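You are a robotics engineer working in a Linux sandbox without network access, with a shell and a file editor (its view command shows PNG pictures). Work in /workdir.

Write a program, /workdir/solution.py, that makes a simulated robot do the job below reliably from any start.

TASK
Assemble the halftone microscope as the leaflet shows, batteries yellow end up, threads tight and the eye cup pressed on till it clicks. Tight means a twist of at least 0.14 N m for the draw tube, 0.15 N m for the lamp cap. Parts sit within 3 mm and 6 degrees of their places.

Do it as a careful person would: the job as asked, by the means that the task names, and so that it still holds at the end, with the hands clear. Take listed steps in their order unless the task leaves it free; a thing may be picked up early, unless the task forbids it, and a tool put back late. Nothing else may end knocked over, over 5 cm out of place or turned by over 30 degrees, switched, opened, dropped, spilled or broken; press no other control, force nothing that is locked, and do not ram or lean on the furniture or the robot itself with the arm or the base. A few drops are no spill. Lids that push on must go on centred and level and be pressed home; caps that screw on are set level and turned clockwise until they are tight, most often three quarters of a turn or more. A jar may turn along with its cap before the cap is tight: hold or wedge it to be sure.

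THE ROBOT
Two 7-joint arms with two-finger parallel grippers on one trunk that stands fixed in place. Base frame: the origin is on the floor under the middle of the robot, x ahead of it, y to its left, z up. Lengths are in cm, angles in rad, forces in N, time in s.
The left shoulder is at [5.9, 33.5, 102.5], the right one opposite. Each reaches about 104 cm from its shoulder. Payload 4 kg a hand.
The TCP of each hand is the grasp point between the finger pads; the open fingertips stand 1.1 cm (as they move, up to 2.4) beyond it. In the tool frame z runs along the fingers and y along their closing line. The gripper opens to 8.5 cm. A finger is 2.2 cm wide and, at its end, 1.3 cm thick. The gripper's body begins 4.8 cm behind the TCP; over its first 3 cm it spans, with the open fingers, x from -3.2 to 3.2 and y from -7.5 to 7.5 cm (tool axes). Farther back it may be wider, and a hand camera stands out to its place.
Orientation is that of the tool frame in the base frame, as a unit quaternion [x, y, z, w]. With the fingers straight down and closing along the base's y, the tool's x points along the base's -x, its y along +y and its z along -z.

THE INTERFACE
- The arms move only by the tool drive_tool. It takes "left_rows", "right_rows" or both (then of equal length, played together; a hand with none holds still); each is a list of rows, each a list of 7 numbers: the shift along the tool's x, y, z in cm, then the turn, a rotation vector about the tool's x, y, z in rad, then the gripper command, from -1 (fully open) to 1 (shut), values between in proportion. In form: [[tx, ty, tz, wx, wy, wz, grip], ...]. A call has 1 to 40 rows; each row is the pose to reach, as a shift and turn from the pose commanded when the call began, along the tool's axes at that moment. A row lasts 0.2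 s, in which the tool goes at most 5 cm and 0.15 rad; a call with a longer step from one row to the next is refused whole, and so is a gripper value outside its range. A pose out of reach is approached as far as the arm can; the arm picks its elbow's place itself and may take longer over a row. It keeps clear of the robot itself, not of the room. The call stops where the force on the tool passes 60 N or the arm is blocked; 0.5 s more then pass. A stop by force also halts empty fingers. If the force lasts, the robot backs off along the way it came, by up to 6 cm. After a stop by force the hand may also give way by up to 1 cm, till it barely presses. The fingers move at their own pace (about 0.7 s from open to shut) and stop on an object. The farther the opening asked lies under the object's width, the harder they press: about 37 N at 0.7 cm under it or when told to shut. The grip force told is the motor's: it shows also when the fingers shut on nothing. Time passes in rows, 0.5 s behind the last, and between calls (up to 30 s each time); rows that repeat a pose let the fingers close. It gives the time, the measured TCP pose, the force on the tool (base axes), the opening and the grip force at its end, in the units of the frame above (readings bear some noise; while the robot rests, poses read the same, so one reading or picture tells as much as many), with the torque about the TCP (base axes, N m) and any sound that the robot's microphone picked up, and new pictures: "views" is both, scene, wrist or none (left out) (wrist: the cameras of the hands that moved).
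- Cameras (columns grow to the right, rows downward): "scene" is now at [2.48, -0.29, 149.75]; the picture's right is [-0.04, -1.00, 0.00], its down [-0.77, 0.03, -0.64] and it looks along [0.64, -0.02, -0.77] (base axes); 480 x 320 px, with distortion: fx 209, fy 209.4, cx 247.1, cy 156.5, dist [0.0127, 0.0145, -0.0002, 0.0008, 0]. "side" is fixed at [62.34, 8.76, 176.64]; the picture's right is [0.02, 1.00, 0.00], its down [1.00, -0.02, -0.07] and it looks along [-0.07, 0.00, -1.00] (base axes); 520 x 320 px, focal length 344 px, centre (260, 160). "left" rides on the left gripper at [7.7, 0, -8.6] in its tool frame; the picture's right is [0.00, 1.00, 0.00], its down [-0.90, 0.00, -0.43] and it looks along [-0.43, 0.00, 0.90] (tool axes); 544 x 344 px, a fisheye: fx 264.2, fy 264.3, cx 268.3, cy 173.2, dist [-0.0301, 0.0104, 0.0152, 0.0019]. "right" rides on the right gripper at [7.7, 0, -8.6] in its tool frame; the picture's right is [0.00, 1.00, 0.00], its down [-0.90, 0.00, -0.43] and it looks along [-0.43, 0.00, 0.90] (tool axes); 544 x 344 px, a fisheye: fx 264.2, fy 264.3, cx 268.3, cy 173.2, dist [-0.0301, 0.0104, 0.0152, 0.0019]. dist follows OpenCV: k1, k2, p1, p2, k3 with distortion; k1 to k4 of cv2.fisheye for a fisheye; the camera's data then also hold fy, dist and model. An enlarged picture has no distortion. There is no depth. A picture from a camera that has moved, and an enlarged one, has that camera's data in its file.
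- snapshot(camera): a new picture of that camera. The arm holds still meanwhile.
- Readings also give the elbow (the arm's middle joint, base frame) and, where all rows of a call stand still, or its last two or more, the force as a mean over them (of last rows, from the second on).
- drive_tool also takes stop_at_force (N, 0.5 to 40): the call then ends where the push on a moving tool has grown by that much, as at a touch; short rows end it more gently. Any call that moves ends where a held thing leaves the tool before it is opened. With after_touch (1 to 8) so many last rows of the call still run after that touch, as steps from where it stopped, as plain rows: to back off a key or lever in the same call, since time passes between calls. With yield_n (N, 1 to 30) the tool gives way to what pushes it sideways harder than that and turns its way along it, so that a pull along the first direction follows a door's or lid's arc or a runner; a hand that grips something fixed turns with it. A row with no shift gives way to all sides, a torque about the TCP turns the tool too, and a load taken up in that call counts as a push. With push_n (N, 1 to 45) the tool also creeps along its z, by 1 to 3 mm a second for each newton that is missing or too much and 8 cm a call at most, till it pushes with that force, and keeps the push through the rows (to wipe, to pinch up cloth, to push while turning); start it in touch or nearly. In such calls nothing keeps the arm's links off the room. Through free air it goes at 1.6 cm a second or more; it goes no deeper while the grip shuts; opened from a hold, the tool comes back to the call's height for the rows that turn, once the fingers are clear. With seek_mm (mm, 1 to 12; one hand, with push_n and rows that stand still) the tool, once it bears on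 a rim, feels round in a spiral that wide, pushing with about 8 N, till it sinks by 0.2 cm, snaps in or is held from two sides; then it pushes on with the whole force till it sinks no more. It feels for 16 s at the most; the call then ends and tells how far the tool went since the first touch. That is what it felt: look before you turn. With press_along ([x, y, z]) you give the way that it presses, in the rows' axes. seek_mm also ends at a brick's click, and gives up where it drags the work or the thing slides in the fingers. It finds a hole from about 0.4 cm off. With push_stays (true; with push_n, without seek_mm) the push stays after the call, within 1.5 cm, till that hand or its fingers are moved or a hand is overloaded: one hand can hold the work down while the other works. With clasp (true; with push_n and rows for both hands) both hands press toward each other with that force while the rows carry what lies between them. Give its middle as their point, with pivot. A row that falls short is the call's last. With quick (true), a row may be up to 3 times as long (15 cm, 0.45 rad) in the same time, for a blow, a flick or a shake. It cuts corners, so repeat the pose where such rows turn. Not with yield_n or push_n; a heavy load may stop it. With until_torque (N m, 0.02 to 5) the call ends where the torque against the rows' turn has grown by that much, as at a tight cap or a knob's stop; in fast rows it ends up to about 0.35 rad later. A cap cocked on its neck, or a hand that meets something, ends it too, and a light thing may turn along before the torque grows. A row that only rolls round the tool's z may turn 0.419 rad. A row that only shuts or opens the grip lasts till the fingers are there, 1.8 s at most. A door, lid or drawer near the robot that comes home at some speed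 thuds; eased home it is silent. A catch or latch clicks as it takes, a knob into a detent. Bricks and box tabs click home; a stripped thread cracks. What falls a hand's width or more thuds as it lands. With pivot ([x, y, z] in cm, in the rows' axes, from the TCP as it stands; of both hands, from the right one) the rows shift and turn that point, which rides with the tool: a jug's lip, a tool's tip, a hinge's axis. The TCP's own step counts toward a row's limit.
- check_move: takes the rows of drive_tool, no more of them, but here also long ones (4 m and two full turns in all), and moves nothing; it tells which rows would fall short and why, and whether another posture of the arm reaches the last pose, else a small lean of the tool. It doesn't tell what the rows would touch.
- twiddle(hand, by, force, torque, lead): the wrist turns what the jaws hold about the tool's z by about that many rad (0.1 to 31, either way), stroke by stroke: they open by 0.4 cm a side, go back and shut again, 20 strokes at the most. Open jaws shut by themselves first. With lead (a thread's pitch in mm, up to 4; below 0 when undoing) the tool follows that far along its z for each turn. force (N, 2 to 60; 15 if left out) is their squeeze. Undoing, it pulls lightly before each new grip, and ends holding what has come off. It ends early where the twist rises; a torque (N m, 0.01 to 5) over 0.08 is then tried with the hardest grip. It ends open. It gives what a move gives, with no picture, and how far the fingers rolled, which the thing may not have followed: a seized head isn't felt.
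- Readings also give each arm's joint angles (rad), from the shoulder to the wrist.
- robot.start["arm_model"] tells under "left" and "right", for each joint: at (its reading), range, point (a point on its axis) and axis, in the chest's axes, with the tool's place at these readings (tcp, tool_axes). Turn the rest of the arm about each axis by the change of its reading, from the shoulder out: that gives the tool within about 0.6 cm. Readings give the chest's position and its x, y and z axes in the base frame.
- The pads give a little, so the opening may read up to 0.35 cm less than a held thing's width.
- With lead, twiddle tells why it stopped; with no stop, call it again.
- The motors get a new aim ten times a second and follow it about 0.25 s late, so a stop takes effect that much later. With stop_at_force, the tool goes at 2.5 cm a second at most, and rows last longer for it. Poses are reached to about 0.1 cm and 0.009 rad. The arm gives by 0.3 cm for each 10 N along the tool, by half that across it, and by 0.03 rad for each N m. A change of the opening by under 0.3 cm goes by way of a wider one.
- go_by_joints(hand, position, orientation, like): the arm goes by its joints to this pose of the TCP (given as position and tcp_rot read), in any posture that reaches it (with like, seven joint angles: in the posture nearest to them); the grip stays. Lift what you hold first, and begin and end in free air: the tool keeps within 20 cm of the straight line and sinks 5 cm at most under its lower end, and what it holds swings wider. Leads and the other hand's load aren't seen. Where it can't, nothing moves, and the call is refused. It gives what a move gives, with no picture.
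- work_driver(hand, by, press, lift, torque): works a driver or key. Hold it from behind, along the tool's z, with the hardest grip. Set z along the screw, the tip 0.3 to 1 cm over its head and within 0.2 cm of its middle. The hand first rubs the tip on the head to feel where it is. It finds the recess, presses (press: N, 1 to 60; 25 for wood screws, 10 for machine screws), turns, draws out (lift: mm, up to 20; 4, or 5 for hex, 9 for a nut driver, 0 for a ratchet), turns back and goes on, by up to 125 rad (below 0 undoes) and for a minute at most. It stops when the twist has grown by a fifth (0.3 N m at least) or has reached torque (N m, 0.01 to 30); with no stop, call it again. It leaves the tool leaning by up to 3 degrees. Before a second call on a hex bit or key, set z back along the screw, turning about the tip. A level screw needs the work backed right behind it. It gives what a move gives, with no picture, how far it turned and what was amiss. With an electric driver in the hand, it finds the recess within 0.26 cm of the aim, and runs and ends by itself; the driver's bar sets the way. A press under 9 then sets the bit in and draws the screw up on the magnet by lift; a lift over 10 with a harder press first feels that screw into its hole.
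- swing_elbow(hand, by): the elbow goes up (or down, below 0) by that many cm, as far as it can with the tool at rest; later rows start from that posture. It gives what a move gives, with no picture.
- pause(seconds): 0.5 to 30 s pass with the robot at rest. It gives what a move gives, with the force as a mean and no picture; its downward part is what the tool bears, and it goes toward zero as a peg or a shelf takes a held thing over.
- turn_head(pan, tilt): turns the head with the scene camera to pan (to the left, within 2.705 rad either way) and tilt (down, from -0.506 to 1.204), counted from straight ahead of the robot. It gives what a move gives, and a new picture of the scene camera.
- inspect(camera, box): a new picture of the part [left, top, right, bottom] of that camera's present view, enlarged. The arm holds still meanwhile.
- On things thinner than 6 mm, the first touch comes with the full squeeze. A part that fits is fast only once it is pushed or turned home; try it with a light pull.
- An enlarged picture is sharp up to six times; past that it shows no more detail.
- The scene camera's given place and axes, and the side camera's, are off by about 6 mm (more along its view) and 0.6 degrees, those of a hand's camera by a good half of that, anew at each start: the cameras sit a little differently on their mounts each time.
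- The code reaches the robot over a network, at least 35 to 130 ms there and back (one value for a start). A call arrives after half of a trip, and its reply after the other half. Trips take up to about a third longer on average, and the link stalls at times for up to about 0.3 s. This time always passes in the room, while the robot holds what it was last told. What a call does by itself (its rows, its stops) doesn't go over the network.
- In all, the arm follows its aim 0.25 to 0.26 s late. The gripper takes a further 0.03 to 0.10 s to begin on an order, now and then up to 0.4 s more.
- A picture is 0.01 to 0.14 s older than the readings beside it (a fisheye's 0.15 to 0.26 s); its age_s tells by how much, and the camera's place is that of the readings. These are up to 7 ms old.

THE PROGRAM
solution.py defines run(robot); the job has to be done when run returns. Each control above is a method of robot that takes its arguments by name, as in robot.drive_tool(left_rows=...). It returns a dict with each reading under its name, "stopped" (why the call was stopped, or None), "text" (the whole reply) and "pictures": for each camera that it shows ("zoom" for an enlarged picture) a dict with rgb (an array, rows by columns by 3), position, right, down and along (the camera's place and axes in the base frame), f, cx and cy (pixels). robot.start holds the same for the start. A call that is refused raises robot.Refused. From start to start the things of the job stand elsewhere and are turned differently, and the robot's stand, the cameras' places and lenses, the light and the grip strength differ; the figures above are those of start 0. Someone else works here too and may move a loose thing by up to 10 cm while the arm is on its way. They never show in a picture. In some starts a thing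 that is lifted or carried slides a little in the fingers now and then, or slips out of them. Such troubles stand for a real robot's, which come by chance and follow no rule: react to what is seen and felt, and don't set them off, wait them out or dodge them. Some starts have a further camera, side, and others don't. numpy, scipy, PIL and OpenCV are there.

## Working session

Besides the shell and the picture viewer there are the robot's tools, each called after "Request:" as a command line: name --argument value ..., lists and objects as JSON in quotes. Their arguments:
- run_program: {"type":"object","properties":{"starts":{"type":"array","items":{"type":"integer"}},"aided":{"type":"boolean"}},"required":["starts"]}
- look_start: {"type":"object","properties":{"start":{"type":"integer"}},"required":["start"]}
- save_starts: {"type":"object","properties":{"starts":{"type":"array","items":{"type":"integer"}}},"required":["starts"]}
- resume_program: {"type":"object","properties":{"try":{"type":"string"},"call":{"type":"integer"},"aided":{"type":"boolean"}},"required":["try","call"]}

Start 0 reads:
time_s: 0.0
left_position: [50.05, 21.11, 103.89]
left_tcp_rot: [0.0, 1.0, 0.0, 0.0]
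left_ft_force: [0.6, -0.7, 0.5]
left_torque: [0.0, 0.01, 0.03]
left_width: 8.53
left_finger_force: 0.0
left_joint angles: [-0.271, 0.496, -0.864, 1.408, 0.375, 1.407, 2.548]
left_elbow: [24.59, 39.04, 139.5]
right_position: [42.4, -17.78, 109.01]
right_tcp_rot: [0.0, 1.0, 0.001, 0.001]
right_ft_force: [0.3, -0.3, 0.0]
right_torque: [0.0, -0.01, 0.0]
right_width: 8.51
right_finger_force: 0.0
right_joint angles: [-0.311, 0.33, -0.986, 1.471, 0.276, 1.485, 2.47]
right_elbow: [18.3, -37.77, 142.49]
chest position: [-0.0, 0.02, 102.47]
chest axes: [[1.0, 0.0, 0.0], [0.0, 1.0, 0.0], [0.0, 0.0, 1.0]]
head pan, tilt: [-0.037, 0.873]
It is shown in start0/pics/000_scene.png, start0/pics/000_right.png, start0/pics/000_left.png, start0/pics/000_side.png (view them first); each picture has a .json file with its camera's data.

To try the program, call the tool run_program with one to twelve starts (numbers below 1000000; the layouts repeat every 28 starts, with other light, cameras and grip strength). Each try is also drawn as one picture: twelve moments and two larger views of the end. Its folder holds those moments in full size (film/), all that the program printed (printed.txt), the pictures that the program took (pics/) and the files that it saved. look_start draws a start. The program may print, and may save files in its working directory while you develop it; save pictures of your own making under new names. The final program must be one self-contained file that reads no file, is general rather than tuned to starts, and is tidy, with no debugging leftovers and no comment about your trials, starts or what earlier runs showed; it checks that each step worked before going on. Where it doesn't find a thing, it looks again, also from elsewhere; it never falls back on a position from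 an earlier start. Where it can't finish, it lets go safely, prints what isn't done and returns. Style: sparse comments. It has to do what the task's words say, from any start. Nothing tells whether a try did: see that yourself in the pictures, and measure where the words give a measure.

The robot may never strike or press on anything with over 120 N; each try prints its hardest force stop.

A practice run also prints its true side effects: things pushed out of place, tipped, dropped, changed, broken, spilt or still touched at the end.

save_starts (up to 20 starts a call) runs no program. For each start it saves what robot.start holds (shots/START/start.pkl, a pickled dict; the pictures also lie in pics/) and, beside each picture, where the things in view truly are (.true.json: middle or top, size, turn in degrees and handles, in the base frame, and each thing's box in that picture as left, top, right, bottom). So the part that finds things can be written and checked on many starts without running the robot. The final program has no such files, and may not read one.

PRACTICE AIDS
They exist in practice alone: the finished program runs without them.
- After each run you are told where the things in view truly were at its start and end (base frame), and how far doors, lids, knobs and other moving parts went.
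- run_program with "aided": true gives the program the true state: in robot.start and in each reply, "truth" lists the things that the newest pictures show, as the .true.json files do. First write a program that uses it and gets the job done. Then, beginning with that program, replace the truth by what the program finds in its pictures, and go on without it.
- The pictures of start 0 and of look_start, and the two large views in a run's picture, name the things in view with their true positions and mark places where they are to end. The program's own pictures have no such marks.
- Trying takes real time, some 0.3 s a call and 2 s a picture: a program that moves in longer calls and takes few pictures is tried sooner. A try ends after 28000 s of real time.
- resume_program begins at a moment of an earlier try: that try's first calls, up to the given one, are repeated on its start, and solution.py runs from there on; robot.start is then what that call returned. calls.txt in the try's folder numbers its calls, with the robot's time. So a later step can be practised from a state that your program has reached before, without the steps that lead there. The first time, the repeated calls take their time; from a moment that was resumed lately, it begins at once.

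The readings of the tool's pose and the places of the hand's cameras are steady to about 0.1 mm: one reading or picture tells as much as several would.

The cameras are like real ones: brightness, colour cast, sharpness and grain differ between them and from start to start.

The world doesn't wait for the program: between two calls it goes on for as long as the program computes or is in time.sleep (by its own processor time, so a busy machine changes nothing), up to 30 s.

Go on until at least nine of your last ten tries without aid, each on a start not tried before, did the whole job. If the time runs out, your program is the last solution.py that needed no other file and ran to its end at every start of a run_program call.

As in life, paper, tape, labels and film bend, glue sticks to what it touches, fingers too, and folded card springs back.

```bash
cd /workdir; ls -laR . | head -50; cat start0/pics/*.json; nproc; free -g; python3 -V; pip list 2>/dev/null
```

```text
.:
total 16
drwxr-xr-x  4 agent agent 4096 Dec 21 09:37 .
drwxr-xr-x 22 root  root  4096 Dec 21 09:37 ..
drwxr-xr-x  2 agent agent 4096 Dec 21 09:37 pics
drwxr-xr-x  3 agent agent 4096 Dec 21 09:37 start0

./pics:
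total 8
drwxr-xr-x 2 agent agent 4096 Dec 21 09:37 .
drwxr-xr-x 4 agent agent 4096 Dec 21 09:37 ..

./start0:
total 12
drwxr-xr-x 3 agent agent 4096 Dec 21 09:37 .
drwxr-xr-x 4 agent agent 4096 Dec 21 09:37 ..
drwxr-xr-x 2 agent agent 4096 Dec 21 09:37 pics

./start0/pics:
total 1012
drwxr-xr-x 2 agent agent   4096 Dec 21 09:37 .
drwxr-xr-x 3 agent agent   4096 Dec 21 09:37 ..
-rw-r--r-- 1 agent agent    267 Jan  1  1970 000_left.json
-rw-r--r-- 1 agent agent 272454 Jan  1  1970 000_left.png
-rw-r--r-- 1 agent agent    271 Jan  1  1970 000_right.json
-rw-r--r-- 1 agent agent 254569 Jan  1  1970 000_right.png
-rw-r--r-- 1 agent agent    273 Jan  1  1970 000_scene.json
-rw-r--r-- 1 agent agent 223004 Jan  1  1970 000_scene.png
-rw-r--r-- 1 agent agent    194 Jan  1  1970 000_side.json
-rw-r--r-- 1 agent agent 252205 Jan  1  1970 000_side.png
{"position": [42.31, 21.16, 112.53], "right": [-0.0001, 1.0, -0.0001], "down": [0.9037, 0.0002, 0.4283], "along": [0.4283, 0.0, -0.9037], "f": 264.2, "cx": 268.3, "cy": 173.2, "fy": 264.3, "dist": [-0.0301, 0.0104, 0.0152, 0.0019], "model": "fisheye", "age_s": 0.181}{"position": [34.79, -17.86, 117.63], "right": [-0.0002, 1.0, 0.0008], "down": [0.9031, -0.0002, 0.4295], "along": [0.4295, 0.0008, -0.9031], "f": 264.2, "cx": 268.3, "cy": 173.2, "fy": 264.3, "dist": [-0.0301, 0.0104, 0.0152, 0.0019], "model": "fisheye", "age_s": 0.207}{"position": [2.48, -0.29, 149.75], "right": [-0.0363, -0.9993, 0.0], "down": [-0.7653, 0.0278, -0.643], "along": [0.6426, -0.0233, -0.7658], "f": 209.0, "cx": 247.1, "cy": 156.5, "fy": 209.4, "dist": [0.0127, 0.0145, -0.0002, 0.0008, 0], "model": "radial", "age_s": 0.105}{"position": [62.34, 8.76, 176.64], "right": [0.0218, 0.9998, 0.0], "down": [0.9976, -0.0218, -0.0661], "along": [-0.0661, 0.0014, -0.9978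], "f": 343.9, "cx": 260.0, "cy": 160.0, "age_s": 0.111}2
               total        used        free      shared  buff/cache   available
Mem:               3           0           3           0           0           3
Swap:              0           0           0
Python 3.13.15
```

View /workdir/start0/pics/000_scene.png

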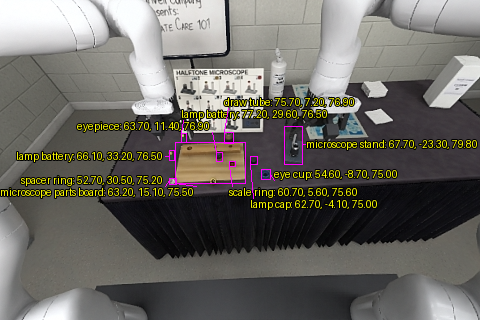

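View /workdir/start0/pics/000_right.png

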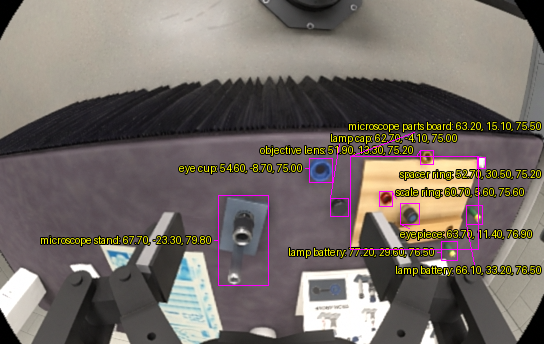

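View /workdir/start0/pics/000_left.png

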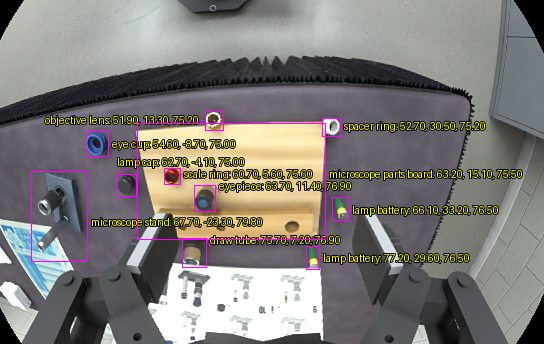

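View /workdir/start0/pics/000_side.png

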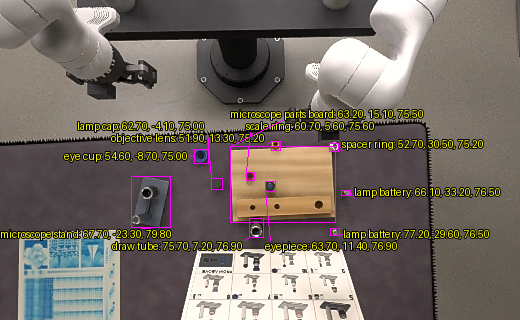

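Request:
save_starts --starts '[0,1,2,3,4,5,6,7,8,9,10,11,12,13,14,15,16,17,18,19]'

```text
shots/0: start.pkl, pics/000_scene.true.json, pics/000_right.true.json, pics/000_left.true.json, pics/000_side.true.json
shots/1: start.pkl, pics/000_scene.true.json, pics/000_right.true.json, pics/000_left.true.json, pics/000_side.true.json
shots/2: start.pkl, pics/000_scene.true.json, pics/000_right.true.json, pics/000_left.true.json, pics/000_side.true.json
shots/3: start.pkl, pics/000_scene.true.json, pics/000_right.true.json, pics/000_left.true.json, pics/000_side.true.json
shots/4: start.pkl, pics/000_scene.true.json, pics/000_right.true.json, pics/000_left.true.json, pics/000_side.true.json
shots/5: start.pkl, pics/000_scene.true.json, pics/000_right.true.json, pics/000_left.true.json, pics/000_side.true.json
shots/6: start.pkl, pics/000_scene.true.json, pics/000_right.true.json, pics/000_left.true.json, pics/000_side.true.json
shots/7: start.pkl, pics/000_scene.true.json, pics/000_right.true.json, pics/000_left.true.json, pics/000_side.true.json
shots/8: start.pkl, pics/000_scene.true.json, pics/000_right.true.json, pics/000_left.true.json, pics/000_side.true.json
shots/9: start.pkl, pics/000_scene.true.json, pics/000_right.true.json, pics/000_left.true.json, pics/000_side.true.json
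shots/10: start.pkl, pics/000_scene.true.json, pics/000_right.true.json, pics/000_left.true.json, pics/000_side.true.json
shots/11: start.pkl, pics/000_scene.true.json, pics/000_right.true.json, pics/000_left.true.json, pics/000_side.true.json
shots/12: start.pkl, pics/000_scene.true.json, pics/000_right.true.json, pics/000_left.true.json, pics/000_side.true.json
shots/13: start.pkl, pics/000_scene.true.json, pics/000_right.true.json, pics/000_left.true.json, pics/000_side.true.json
shots/14: start.pkl, pics/000_scene.true.json, pics/000_right.true.json, pics/000_left.true.json, pics/000_side.true.json
shots/15: start.pkl, pics/000_scene.true.json, pics/000_right.true.json, pics/000_left.true.json, pics/000_side.true.json
shots/16: start.pkl, pics/000_scene.true.json, pics/000_right.true.json, pics/000_left.true.json, pics/000_side.true.json
shots/17: start.pkl, pics/000_scene.true.json, pics/000_right.true.json, pics/000_left.true.json, pics/000_side.true.json
shots/18: start.pkl, pics/000_scene.true.json, pics/000_right.true.json, pics/000_left.true.json, pics/000_side.true.json
shots/19: start.pkl, pics/000_scene.true.json, pics/000_right.true.json, pics/000_left.true.json, pics/000_side.true.json
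```

```bash
cd /workdir; cat > solution.py <<'EOF'
import numpy as np
from PIL import Image
def run(robot):
    print({k:v for k,v in robot.start.items() if k not in ('pictures',)})
    r=robot.inspect(camera='scene', box=[170,60,270,140])
    print(r['text'])
    print({k:v for k,v in r['pictures']['zoom'].items() if k!='rgb'}, r['pictures']['zoom']['rgb'].shape)
    r=robot.inspect(camera='side', box=[180,240,360,320])
    r=robot.inspect(camera='side', box=[120,130,360,250])
    r=robot.inspect(camera='left', box=[150,260,330,344])
    r=robot.inspect(camera='left', box=[80,100,240,270])
    r=robot.inspect(camera='right', box=[200,185,290,295])
EOF
```

```text
(no output)
```

Request:
run_program --starts '[0]' --aided true

```text
start 0: the program ran to its end; ended at 1 s after 6 calls; force stops 0; side effects: none; picture: runs/002_start0/film.png
truly, at the start (base frame, cm): microscope stand middle [67.7, -23.3, 79.8], turned -13.0 degrees; objective lens middle [51.9, 13.3, 75.2], turned -78.0 degrees; spacer ring middle [52.7, 30.5, 75.2], turned 87.0 degrees; scale ring middle [60.7, 5.6, 75.6], turned -105.0 degrees; eyepiece middle [63.7, 11.4, 76.9], turned -24.0 degrees; lamp battery middle [77.2, 29.6, 76.5], turned -90.0 degrees; lamp battery middle [66.1, 33.2, 76.5], turned 65.0 degrees; draw tube middle [75.7, 7.2, 76.9], turned -18.0 degrees; eye cup middle [54.6, -8.7, 75.0], turned 135.0 degrees; lamp cap middle [62.7, -4.1, 75.0], turned -82.0 degrees; microscope parts board middle [63.2, 15.1, 75.5], turned -89.0 degrees
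truly, at the end (base frame, cm): microscope stand middle [67.7, -23.3, 79.8], turned -13.0 degrees; objective lens middle [51.9, 13.3, 75.2], turned -78.0 degrees; spacer ring middle [52.7, 30.5, 75.2], turned 87.0 degrees; scale ring middle [60.7, 5.6, 75.6], turned -105.0 degrees; eyepiece middle [63.7, 11.4, 76.9], turned -24.0 degrees; lamp battery middle [77.2, 29.6, 76.5], turned -90.0 degrees; lamp battery middle [66.1, 33.2, 76.5], turned 65.0 degrees; draw tube middle [75.7, 7.2, 76.9], turned -18.0 degrees; eye cup middle [54.6, -8.7, 75.0], turned 135.0 degrees; lamp cap middle [62.7, -4.1, 75.0], turned -82.0 degrees; microscope parts board middle [63.2, 15.1, 75.5], turned -89.0 degrees
ery', 'centre': [66.1, 33.2, 76.5], 'size': [1.4, 1.4, 5.0], 'yaw': 65.0, 'tilt': 0, 'foot_top_z': [74.0, 79.0]}, {'name': 'draw tube', 'centre': [75.7, 7.2, 76.9], 'size': [4.1, 4.1, 4.8], 'yaw': -18.0, 'tilt': 16, 'foot_top_z': [73.8, 79.9]}, {'name': 'eye cup', 'centre': [54.6, -8.7, 75.0], 'size': [3.9, 3.9, 2.0], 'yaw': 135.0, 'tilt': 0, 'foot_top_z': [74.0, 76.0]}, {'name': 'lamp cap', 'centre': [62.7, -4.1, 75.0], 'size': [3.0, 3.0, 2.1], 'yaw': -82.0, 'tilt': 0, 'foot_top_z': [74.0, 76.1]}, {'name': 'microscope parts board', 'centre': [63.2, 15.1, 75.5], 'size': [30.0, 21.0, 3.1], 'yaw': -89.0, 'tilt': 0, 'foot_top_z': [74.0, 77.1]}], 'arm_model': {'left': {'at': [-0.27122, 0.4955, -0.86359, 1.409, 0.37507, 1.40656, 2.54888], 'range': [[-3.05433, 3.05433], [-2.19911, 2.19911], [-3.05433, 3.05433], [0.03491, 2.53073], [-3.05433, 3.05433], [-2.04204, 2.04204], [-3.05433, 3.05433]], 'point': [[6.0, 33.0, -12.84], [5.86, 33.52, 0.0], [15.32, 36.81, 18.51], [24.66, 38.98, 37.25], [41.41, 26.98, 34.08], [50.07, 21.13, 32.35], [50.07, 21.11, 15.6]], 'axis': [[0.0, 0.0, -1.0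], [-0.268, 0.9634, 0.0], [0.4581, 0.1274, 0.8797], [0.4702, 0.8051, -0.3614], [0.8183, -0.5512, -0.1632], [0.5586, 0.8294, 0.0001], [0.0003, -0.0001, -1.0]], 'slides': [False, False, False, False, False, False, False], 'tcp': [50.07, 21.11, 1.4], 'tool_axes': [[-1.0, 0.0001, -0.0003], [0.0001, 1.0, -0.0001], [0.0003, -0.0001, -1.0]]}, 'right': {'at': [-0.31154, 0.33057, -0.98559, 1.47131, 0.27489, 1.48493, 2.46912], 'range': [[-3.05433, 3.05433], [-2.19911, 2.19911], [-3.05433, 3.05433], [0.03491, 2.53073], [-3.05433, 3.05433], [-2.04204, 2.04204], [-3.05433, 3.05433]], 'point': [[6.0, -33.0, -12.84], [5.84, -33.51, 0.0], [12.14, -36.21, 19.9], [18.27, -37.81, 39.97], [34.15, -24.39, 38.38], [42.4, -17.81, 37.49], [42.41, -17.78, 20.74]], 'axis': [[0.0, 0.0, 1.0], [0.3065, 0.9519, 0.0], [-0.3089, 0.0995, -0.9459], [-0.5813, 0.7674, 0.2706], [-0.7798, -0.6204, 0.0844], [-0.6226, 0.7825, 0.0001], [-0.0011, -0.0009, 1.0]], 'slides': [False, False, False, False, False, False, False], 'tcp': [42.42, -17.77, 6.54], 'tool_axes': [[-1.0, 0.0004, -0.0011], [0.0004, 1.0, 0.0009], [0.0011, 0.0009, -1.0]]}}}
4.02 times; it has an f, cx and cy of its own
{'position': array([  2.48,  -0.29, 149.75]), 'right': array([-0.0363, -0.9993,  0.    ]), 'down': array([-0.7653,  0.0278, -0.643 ]), 'along': array([ 0.6426, -0.0233, -0.7658]), 'f': 840.8, 'cx': 348.8, 'cy': 386.0, 'age_s': 0.116} (320, 480, 3)
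```

```bash
cd /workdir; ls -R runs | head -50; cat runs/002_start0/calls.txt; head -c 5000 runs/002_start0/printed.txt; echo; cat shots/0/pics/000_side.true.json; ls shots/*/pics | head -30
```

```text
runs:
002_start0

runs/002_start0:
calls.txt
film
film.png
pics
printed.txt
solution.py

runs/002_start0/film:
00_0s.png
01_0s.png
02_0s.png
03_0s.png
04_0s.png
05_0s.png
06_1s.png
07_1s.png
08_1s.png
09_1s.png
10_1s.png
11_1s.png

runs/002_start0/pics:
000_left.json
000_left.png
000_right.json
000_right.png
000_scene.json
000_scene.png
000_side.json
000_side.png
001_zoom.json
001_zoom.png
002_zoom.json
002_zoom.png
003_zoom.json
003_zoom.png
004_zoom.json
004_zoom.png
005_zoom.json
005_zoom.png
006_zoom.json
006_zoom.png
1 0.1 s inspect
2 0.2 s inspect
3 0.3 s inspect
4 0.4 s inspect
5 0.5 s inspect
6 0.6 s inspect
{'stopped': None, 'text': 'time_s: 0.0\nleft_position: [50.05, 21.11, 103.89]\nleft_tcp_rot: [0.0, 1.0, 0.0, 0.0]\nleft_ft_force: [0.6, -0.7, 0.5]\nleft_torque: [0.0, 0.01, 0.03]\nleft_width: 8.53\nleft_finger_force: 0.0\nleft_joint angles: [-0.271, 0.496, -0.864, 1.408, 0.375, 1.407, 2.548]\nleft_elbow: [24.59, 39.04, 139.5]\nright_position: [42.4, -17.78, 109.01]\nright_tcp_rot: [0.0, 1.0, 0.001, 0.001]\nright_ft_force: [0.3, -0.3, 0.0]\nright_torque: [0.0, -0.01, 0.0]\nright_width: 8.51\nright_finger_force: 0.0\nright_joint angles: [-0.311, 0.33, -0.986, 1.471, 0.276, 1.485, 2.47]\nright_elbow: [18.3, -37.77, 142.49]\nchest position: [-0.0, 0.02, 102.47]\nchest axes: [[1.0, 0.0, 0.0], [0.0, 1.0, 0.0], [0.0, 0.0, 1.0]]\nhead pan, tilt: [-0.037, 0.873]', 'time_s': 0.0, 'left_position': [50.05, 21.11, 103.89], 'left_tcp_rot': [0.0, 1.0, 0.0, 0.0], 'left_ft_force': [0.6, -0.7, 0.5], 'left_torque': [0.0, 0.01, 0.03], 'left_width': 8.53, 'left_finger_force': 0.0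, 'left_joint angles': [-0.271, 0.496, -0.864, 1.408, 0.375, 1.407, 2.548], 'left_elbow': [24.59, 39.04, 139.5], 'right_position': [42.4, -17.78, 109.01], 'right_tcp_rot': [0.0, 1.0, 0.001, 0.001], 'right_ft_force': [0.3, -0.3, 0.0], 'right_torque': [0.0, -0.01, 0.0], 'right_width': 8.51, 'right_finger_force': 0.0, 'right_joint angles': [-0.311, 0.33, -0.986, 1.471, 0.276, 1.485, 2.47], 'right_elbow': [18.3, -37.77, 142.49], 'chest position': [-0.0, 0.02, 102.47], 'chest axes': [[1.0, 0.0, 0.0], [0.0, 1.0, 0.0], [0.0, 0.0, 1.0]], 'head pan, tilt': [-0.037, 0.873], 'truth': [{'name': 'microscope stand', 'centre': [67.7, -23.3, 79.8], 'size': [13.6, 8.0, 11.6], 'yaw': -13.0, 'tilt': 0, 'foot_top_z': [74.0, 85.6]}, {'name': 'objective lens', 'centre': [51.9, 13.3, 75.2], 'size': [2.4, 2.4, 1.4], 'yaw': -78.0, 'tilt': 35, 'foot_top_z': [73.8, 76.6]}, {'name': 'spacer ring', 'centre': [52.7, 30.5, 75.2], 'size': [2.4, 2.4, 1.4], 'yaw': 87.0, 'tilt': 32, 'foot_top_z': [73.8, 76.6]}, {'name': 'scale ring', 'centre': [60.7, 5.6, 75.6], 'size': [2.4, 2.4, 1.4], 'yaw': -105.0, 'tilt': 0, 'foot_top_z': [74.9, 76.3]}, {'name': 'eyepiece', 'centre': [63.7, 11.4, 76.9], 'size': [2.9, 2.9, 4.0], 'yaw': -24.0, 'tilt': 0, 'foot_top_z': [74.9, 78.9]}, {'name': 'lamp battery', 'centre': [77.2, 29.6, 76.5], 'size': [1.4, 1.4, 5.0], 'yaw': -90.0, 'tilt': 0, 'foot_top_z': [74.0, 79.0]}, {'name': 'lamp battery', 'centre': [66.1, 33.2, 76.5], 'size': [1.4, 1.4, 5.0], 'yaw': 65.0, 'tilt': 0, 'foot_top_z': [74.0, 79.0]}, {'name': 'draw tube', 'centre': [75.7, 7.2, 76.9], 'size': [4.1, 4.1, 4.8], 'yaw': -18.0, 'tilt': 16, 'foot_top_z': [73.8, 79.9]}, {'name': 'eye cup', 'centre': [54.6, -8.7, 75.0], 'size': [3.9, 3.9, 2.0], 'yaw': 135.0, 'tilt': 0, 'foot_top_z': [74.0, 76.0]}, {'name': 'lamp cap',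 'centre': [62.7, -4.1, 75.0], 'size': [3.0, 3.0, 2.1], 'yaw': -82.0, 'tilt': 0, 'foot_top_z': [74.0, 76.1]}, {'name': 'microscope parts board', 'centre': [63.2, 15.1, 75.5], 'size': [30.0, 21.0, 3.1], 'yaw': -89.0, 'tilt': 0, 'foot_top_z': [74.0, 77.1]}], 'arm_model': {'left': {'at': [-0.27122, 0.4955, -0.86359, 1.409, 0.37507, 1.40656, 2.54888], 'range': [[-3.05433, 3.05433], [-2.19911, 2.19911], [-3.05433, 3.05433], [0.03491, 2.53073], [-3.05433, 3.05433], [-2.04204, 2.04204], [-3.05433, 3.05433]], 'point': [[6.0, 33.0, -12.84], [5.86, 33.52, 0.0], [15.32, 36.81, 18.51], [24.66, 38.98, 37.25], [41.41, 26.98, 34.08], [50.07, 21.13, 32.35], [50.07, 21.11, 15.6]], 'axis': [[0.0, 0.0, -1.0], [-0.268, 0.9634, 0.0], [0.4581, 0.1274, 0.8797], [0.4702, 0.8051, -0.3614], [0.8183, -0.5512, -0.1632], [0.5586, 0.8294, 0.0001], [0.0003, -0.0001, -1.0]], 'slides': [False, False, False, False, False, False, False], 'tcp': [50.07, 21.11, 1.4], 'tool_axes': [[-1.0, 0.0001, -0.0003], [0.0001, 1.0, -0.0001], [0.0003, -0.0001, -1.0]]}, 'right': {'at': [-0.31154, 0.33057, -0.98559, 1.47131, 0.27489, 1.48493, 2.46912], 'range': [[-3.05433, 3.05433], [-2.19911, 2.19911], [-3.05433, 3.05433], [0.03491, 2.53073], [-3.05433, 3.05433], [-2.04204, 2.04204], [-3.05433, 3.05433]], 'point': [[6.0, -33.0, -12.84], [5.84, -33.51, 0.0], [12.14, -36.21, 19.9], [18.27, -37.81, 39.97], [34.15, -24.39, 38.38], [42.4, -17.81, 37.49], [42.41, -17.78, 20.74]], 'axis': [[0.0, 0.0, 1.0], [0.3065, 0.9519, 0.0], [-0.3089, 0.0995, -0.9459], [-0.5813, 0.7674, 0.2706], [-0.7798, -0.6204, 0.0844], [-0.6226, 0.7825, 0.0001], [-0.0011, -0.0009, 1.0]], 'slides': [False, False, False, False, False, False, False], 'tcp': [42.42, -17.77, 6.54], 'tool_axes': [[-1.0, 0.0004, -0.0011], [0.0004, 1.0, 0.0009], [0.0011, 0.0009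, -1.0]]}}}
4.02 times; it has an f, cx and cy of its own
{'position': array([  2.48,  -0.29, 149.75]), 'right': array([-0.0363, -0.9993,  0.    ]), 'down': array([-0.7653,  0.0278, -0.643 ]), 'along': array([ 0.6426, -0.0233, -0.7658]), 'f': 840.8, 'cx': 348.8, 'cy': 386.0, 'age_s': 0.116} (320, 480, 3)

{"time_s": 0.0, "things": [{"name": "microscope stand", "centre": [67.7, -23.3, 79.8], "size": [13.6, 8.0, 11.6], "yaw": -13.0, "tilt": 0, "foot_top_z": [74.0, 85.6], "box": [131, 176, 170, 227]}, {"name": "objective lens", "centre": [51.9, 13.3, 75.2], "size": [2.4, 2.4, 1.4], "yaw": -78.0, "tilt": 35, "foot_top_z": [73.8, 76.6], "box": [271, 141, 280, 150]}, {"name": "spacer ring", "centre": [52.7, 30.5, 75.2], "size": [2.4, 2.4, 1.4], "yaw": 87.0, "tilt": 32, "foot_top_z": [73.8, 76.6], "box": [329, 143, 338, 151]}, {"name": "scale ring", "centre": [60.7, 5.6, 75.6], "size": [2.4, 2.4, 1.4], "yaw": -105.0, "tilt": 0, "foot_top_z": [74.9, 76.3], "box": [246, 172, 254, 180]}, {"name": "eyepiece", "centre": [63.7, 11.4, 76.9], "size": [2.9, 2.9, 4.0], "yaw": -24.0, "tilt": 0, "foot_top_z": [74.9, 78.9], "box": [265, 181, 275, 191]}, {"name": "lamp battery", "centre": [77.2, 29.6, 76.5], "size": [1.4, 1.4, 5.0], "yaw": -90.0, "tilt": 0, "foot_top_z": [74.0, 79.0], "box": [330, 228, 339, 235]}, {"name": "lamp battery", "centre": [66.1, 33.2, 76.5], "size": [1.4, 1.4, 5.0], "yaw": 65.0, "tilt": 0, "foot_top_z": [74.0, 79.0], "box": [341, 190, 350, 195]}, {"name": "draw tube", "centre": [75.7, 7.2, 76.9], "size": [4.1, 4.1, 4.8], "yaw": -18.0, "tilt": 16, "foot_top_z": [73.8, 79.9], "box": [249, 218, 263, 237]}, {"name": "eye cup", "centre": [54.6, -8.7, 75.0], "size": [3.9, 3.9, 2.0], "yaw": 135.0, "tilt": 0, "foot_top_z": [74.0, 76.0], "box": [194, 149, 208, 163]}, {"name":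 "lamp cap", "centre": [62.7, -4.1, 75.0], "size": [3.0, 3.0, 2.1], "yaw": -82.0, "tilt": 0, "foot_top_z": [74.0, 76.1], "box": [211, 178, 222, 189]}, {"name": "microscope parts board", "centre": [63.2, 15.1, 75.5], "size": [30.0, 21.0, 3.1], "yaw": -89.0, "tilt": 0, "foot_top_z": [74.0, 77.1], "box": [230, 146, 335, 222]}]}shots/0/pics:
000_left.json
000_left.png
000_left.true.json
000_right.json
000_right.png
000_right.true.json
000_scene.json
000_scene.png
000_scene.true.json
000_side.json
000_side.png
000_side.true.json

shots/1/pics:
000_left.json
000_left.png
000_left.true.json
000_right.json
000_right.png
000_right.true.json
000_scene.json
000_scene.png
000_scene.true.json
000_side.json
000_side.png
000_side.true.json

shots/10/pics:
000_left.json
```

View /workdir/runs/002_start0/pics/001_zoom.png

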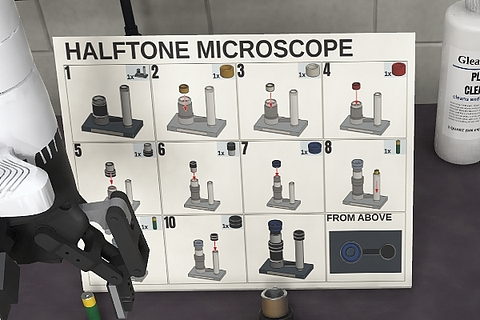

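View /workdir/runs/002_start0/pics/003_zoom.png

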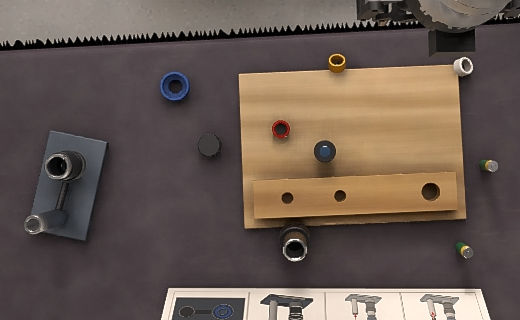

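View /workdir/runs/002_start0/pics/005_zoom.png

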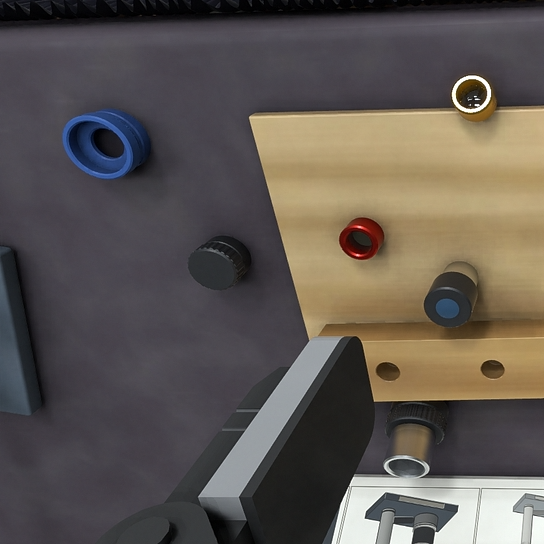

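View /workdir/runs/002_start0/film.png

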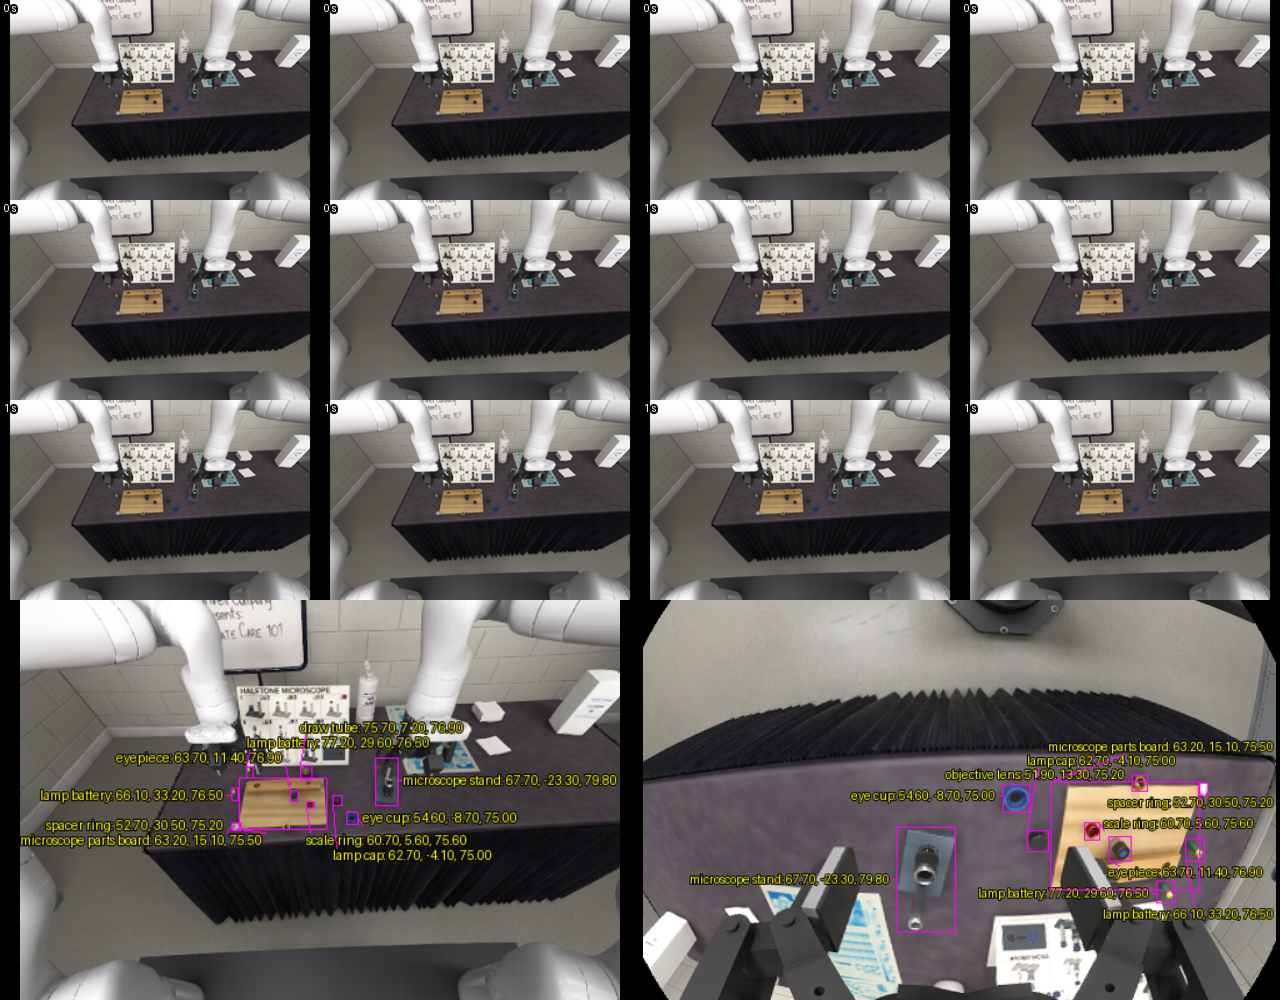

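Request:
save_starts --starts '[28,29,30,56,57]'

```text
shots/28: start.pkl, pics/000_scene.true.json, pics/000_right.true.json, pics/000_left.true.json, pics/000_side.true.json
shots/29: start.pkl, pics/000_scene.true.json, pics/000_right.true.json, pics/000_left.true.json, pics/000_side.true.json
shots/30: start.pkl, pics/000_scene.true.json, pics/000_right.true.json, pics/000_left.true.json, pics/000_side.true.json
shots/56: start.pkl, pics/000_scene.true.json, pics/000_right.true.json, pics/000_left.true.json, pics/000_side.true.json
shots/57: start.pkl, pics/000_scene.true.json, pics/000_right.true.json, pics/000_left.true.json, pics/000_side.true.json
```

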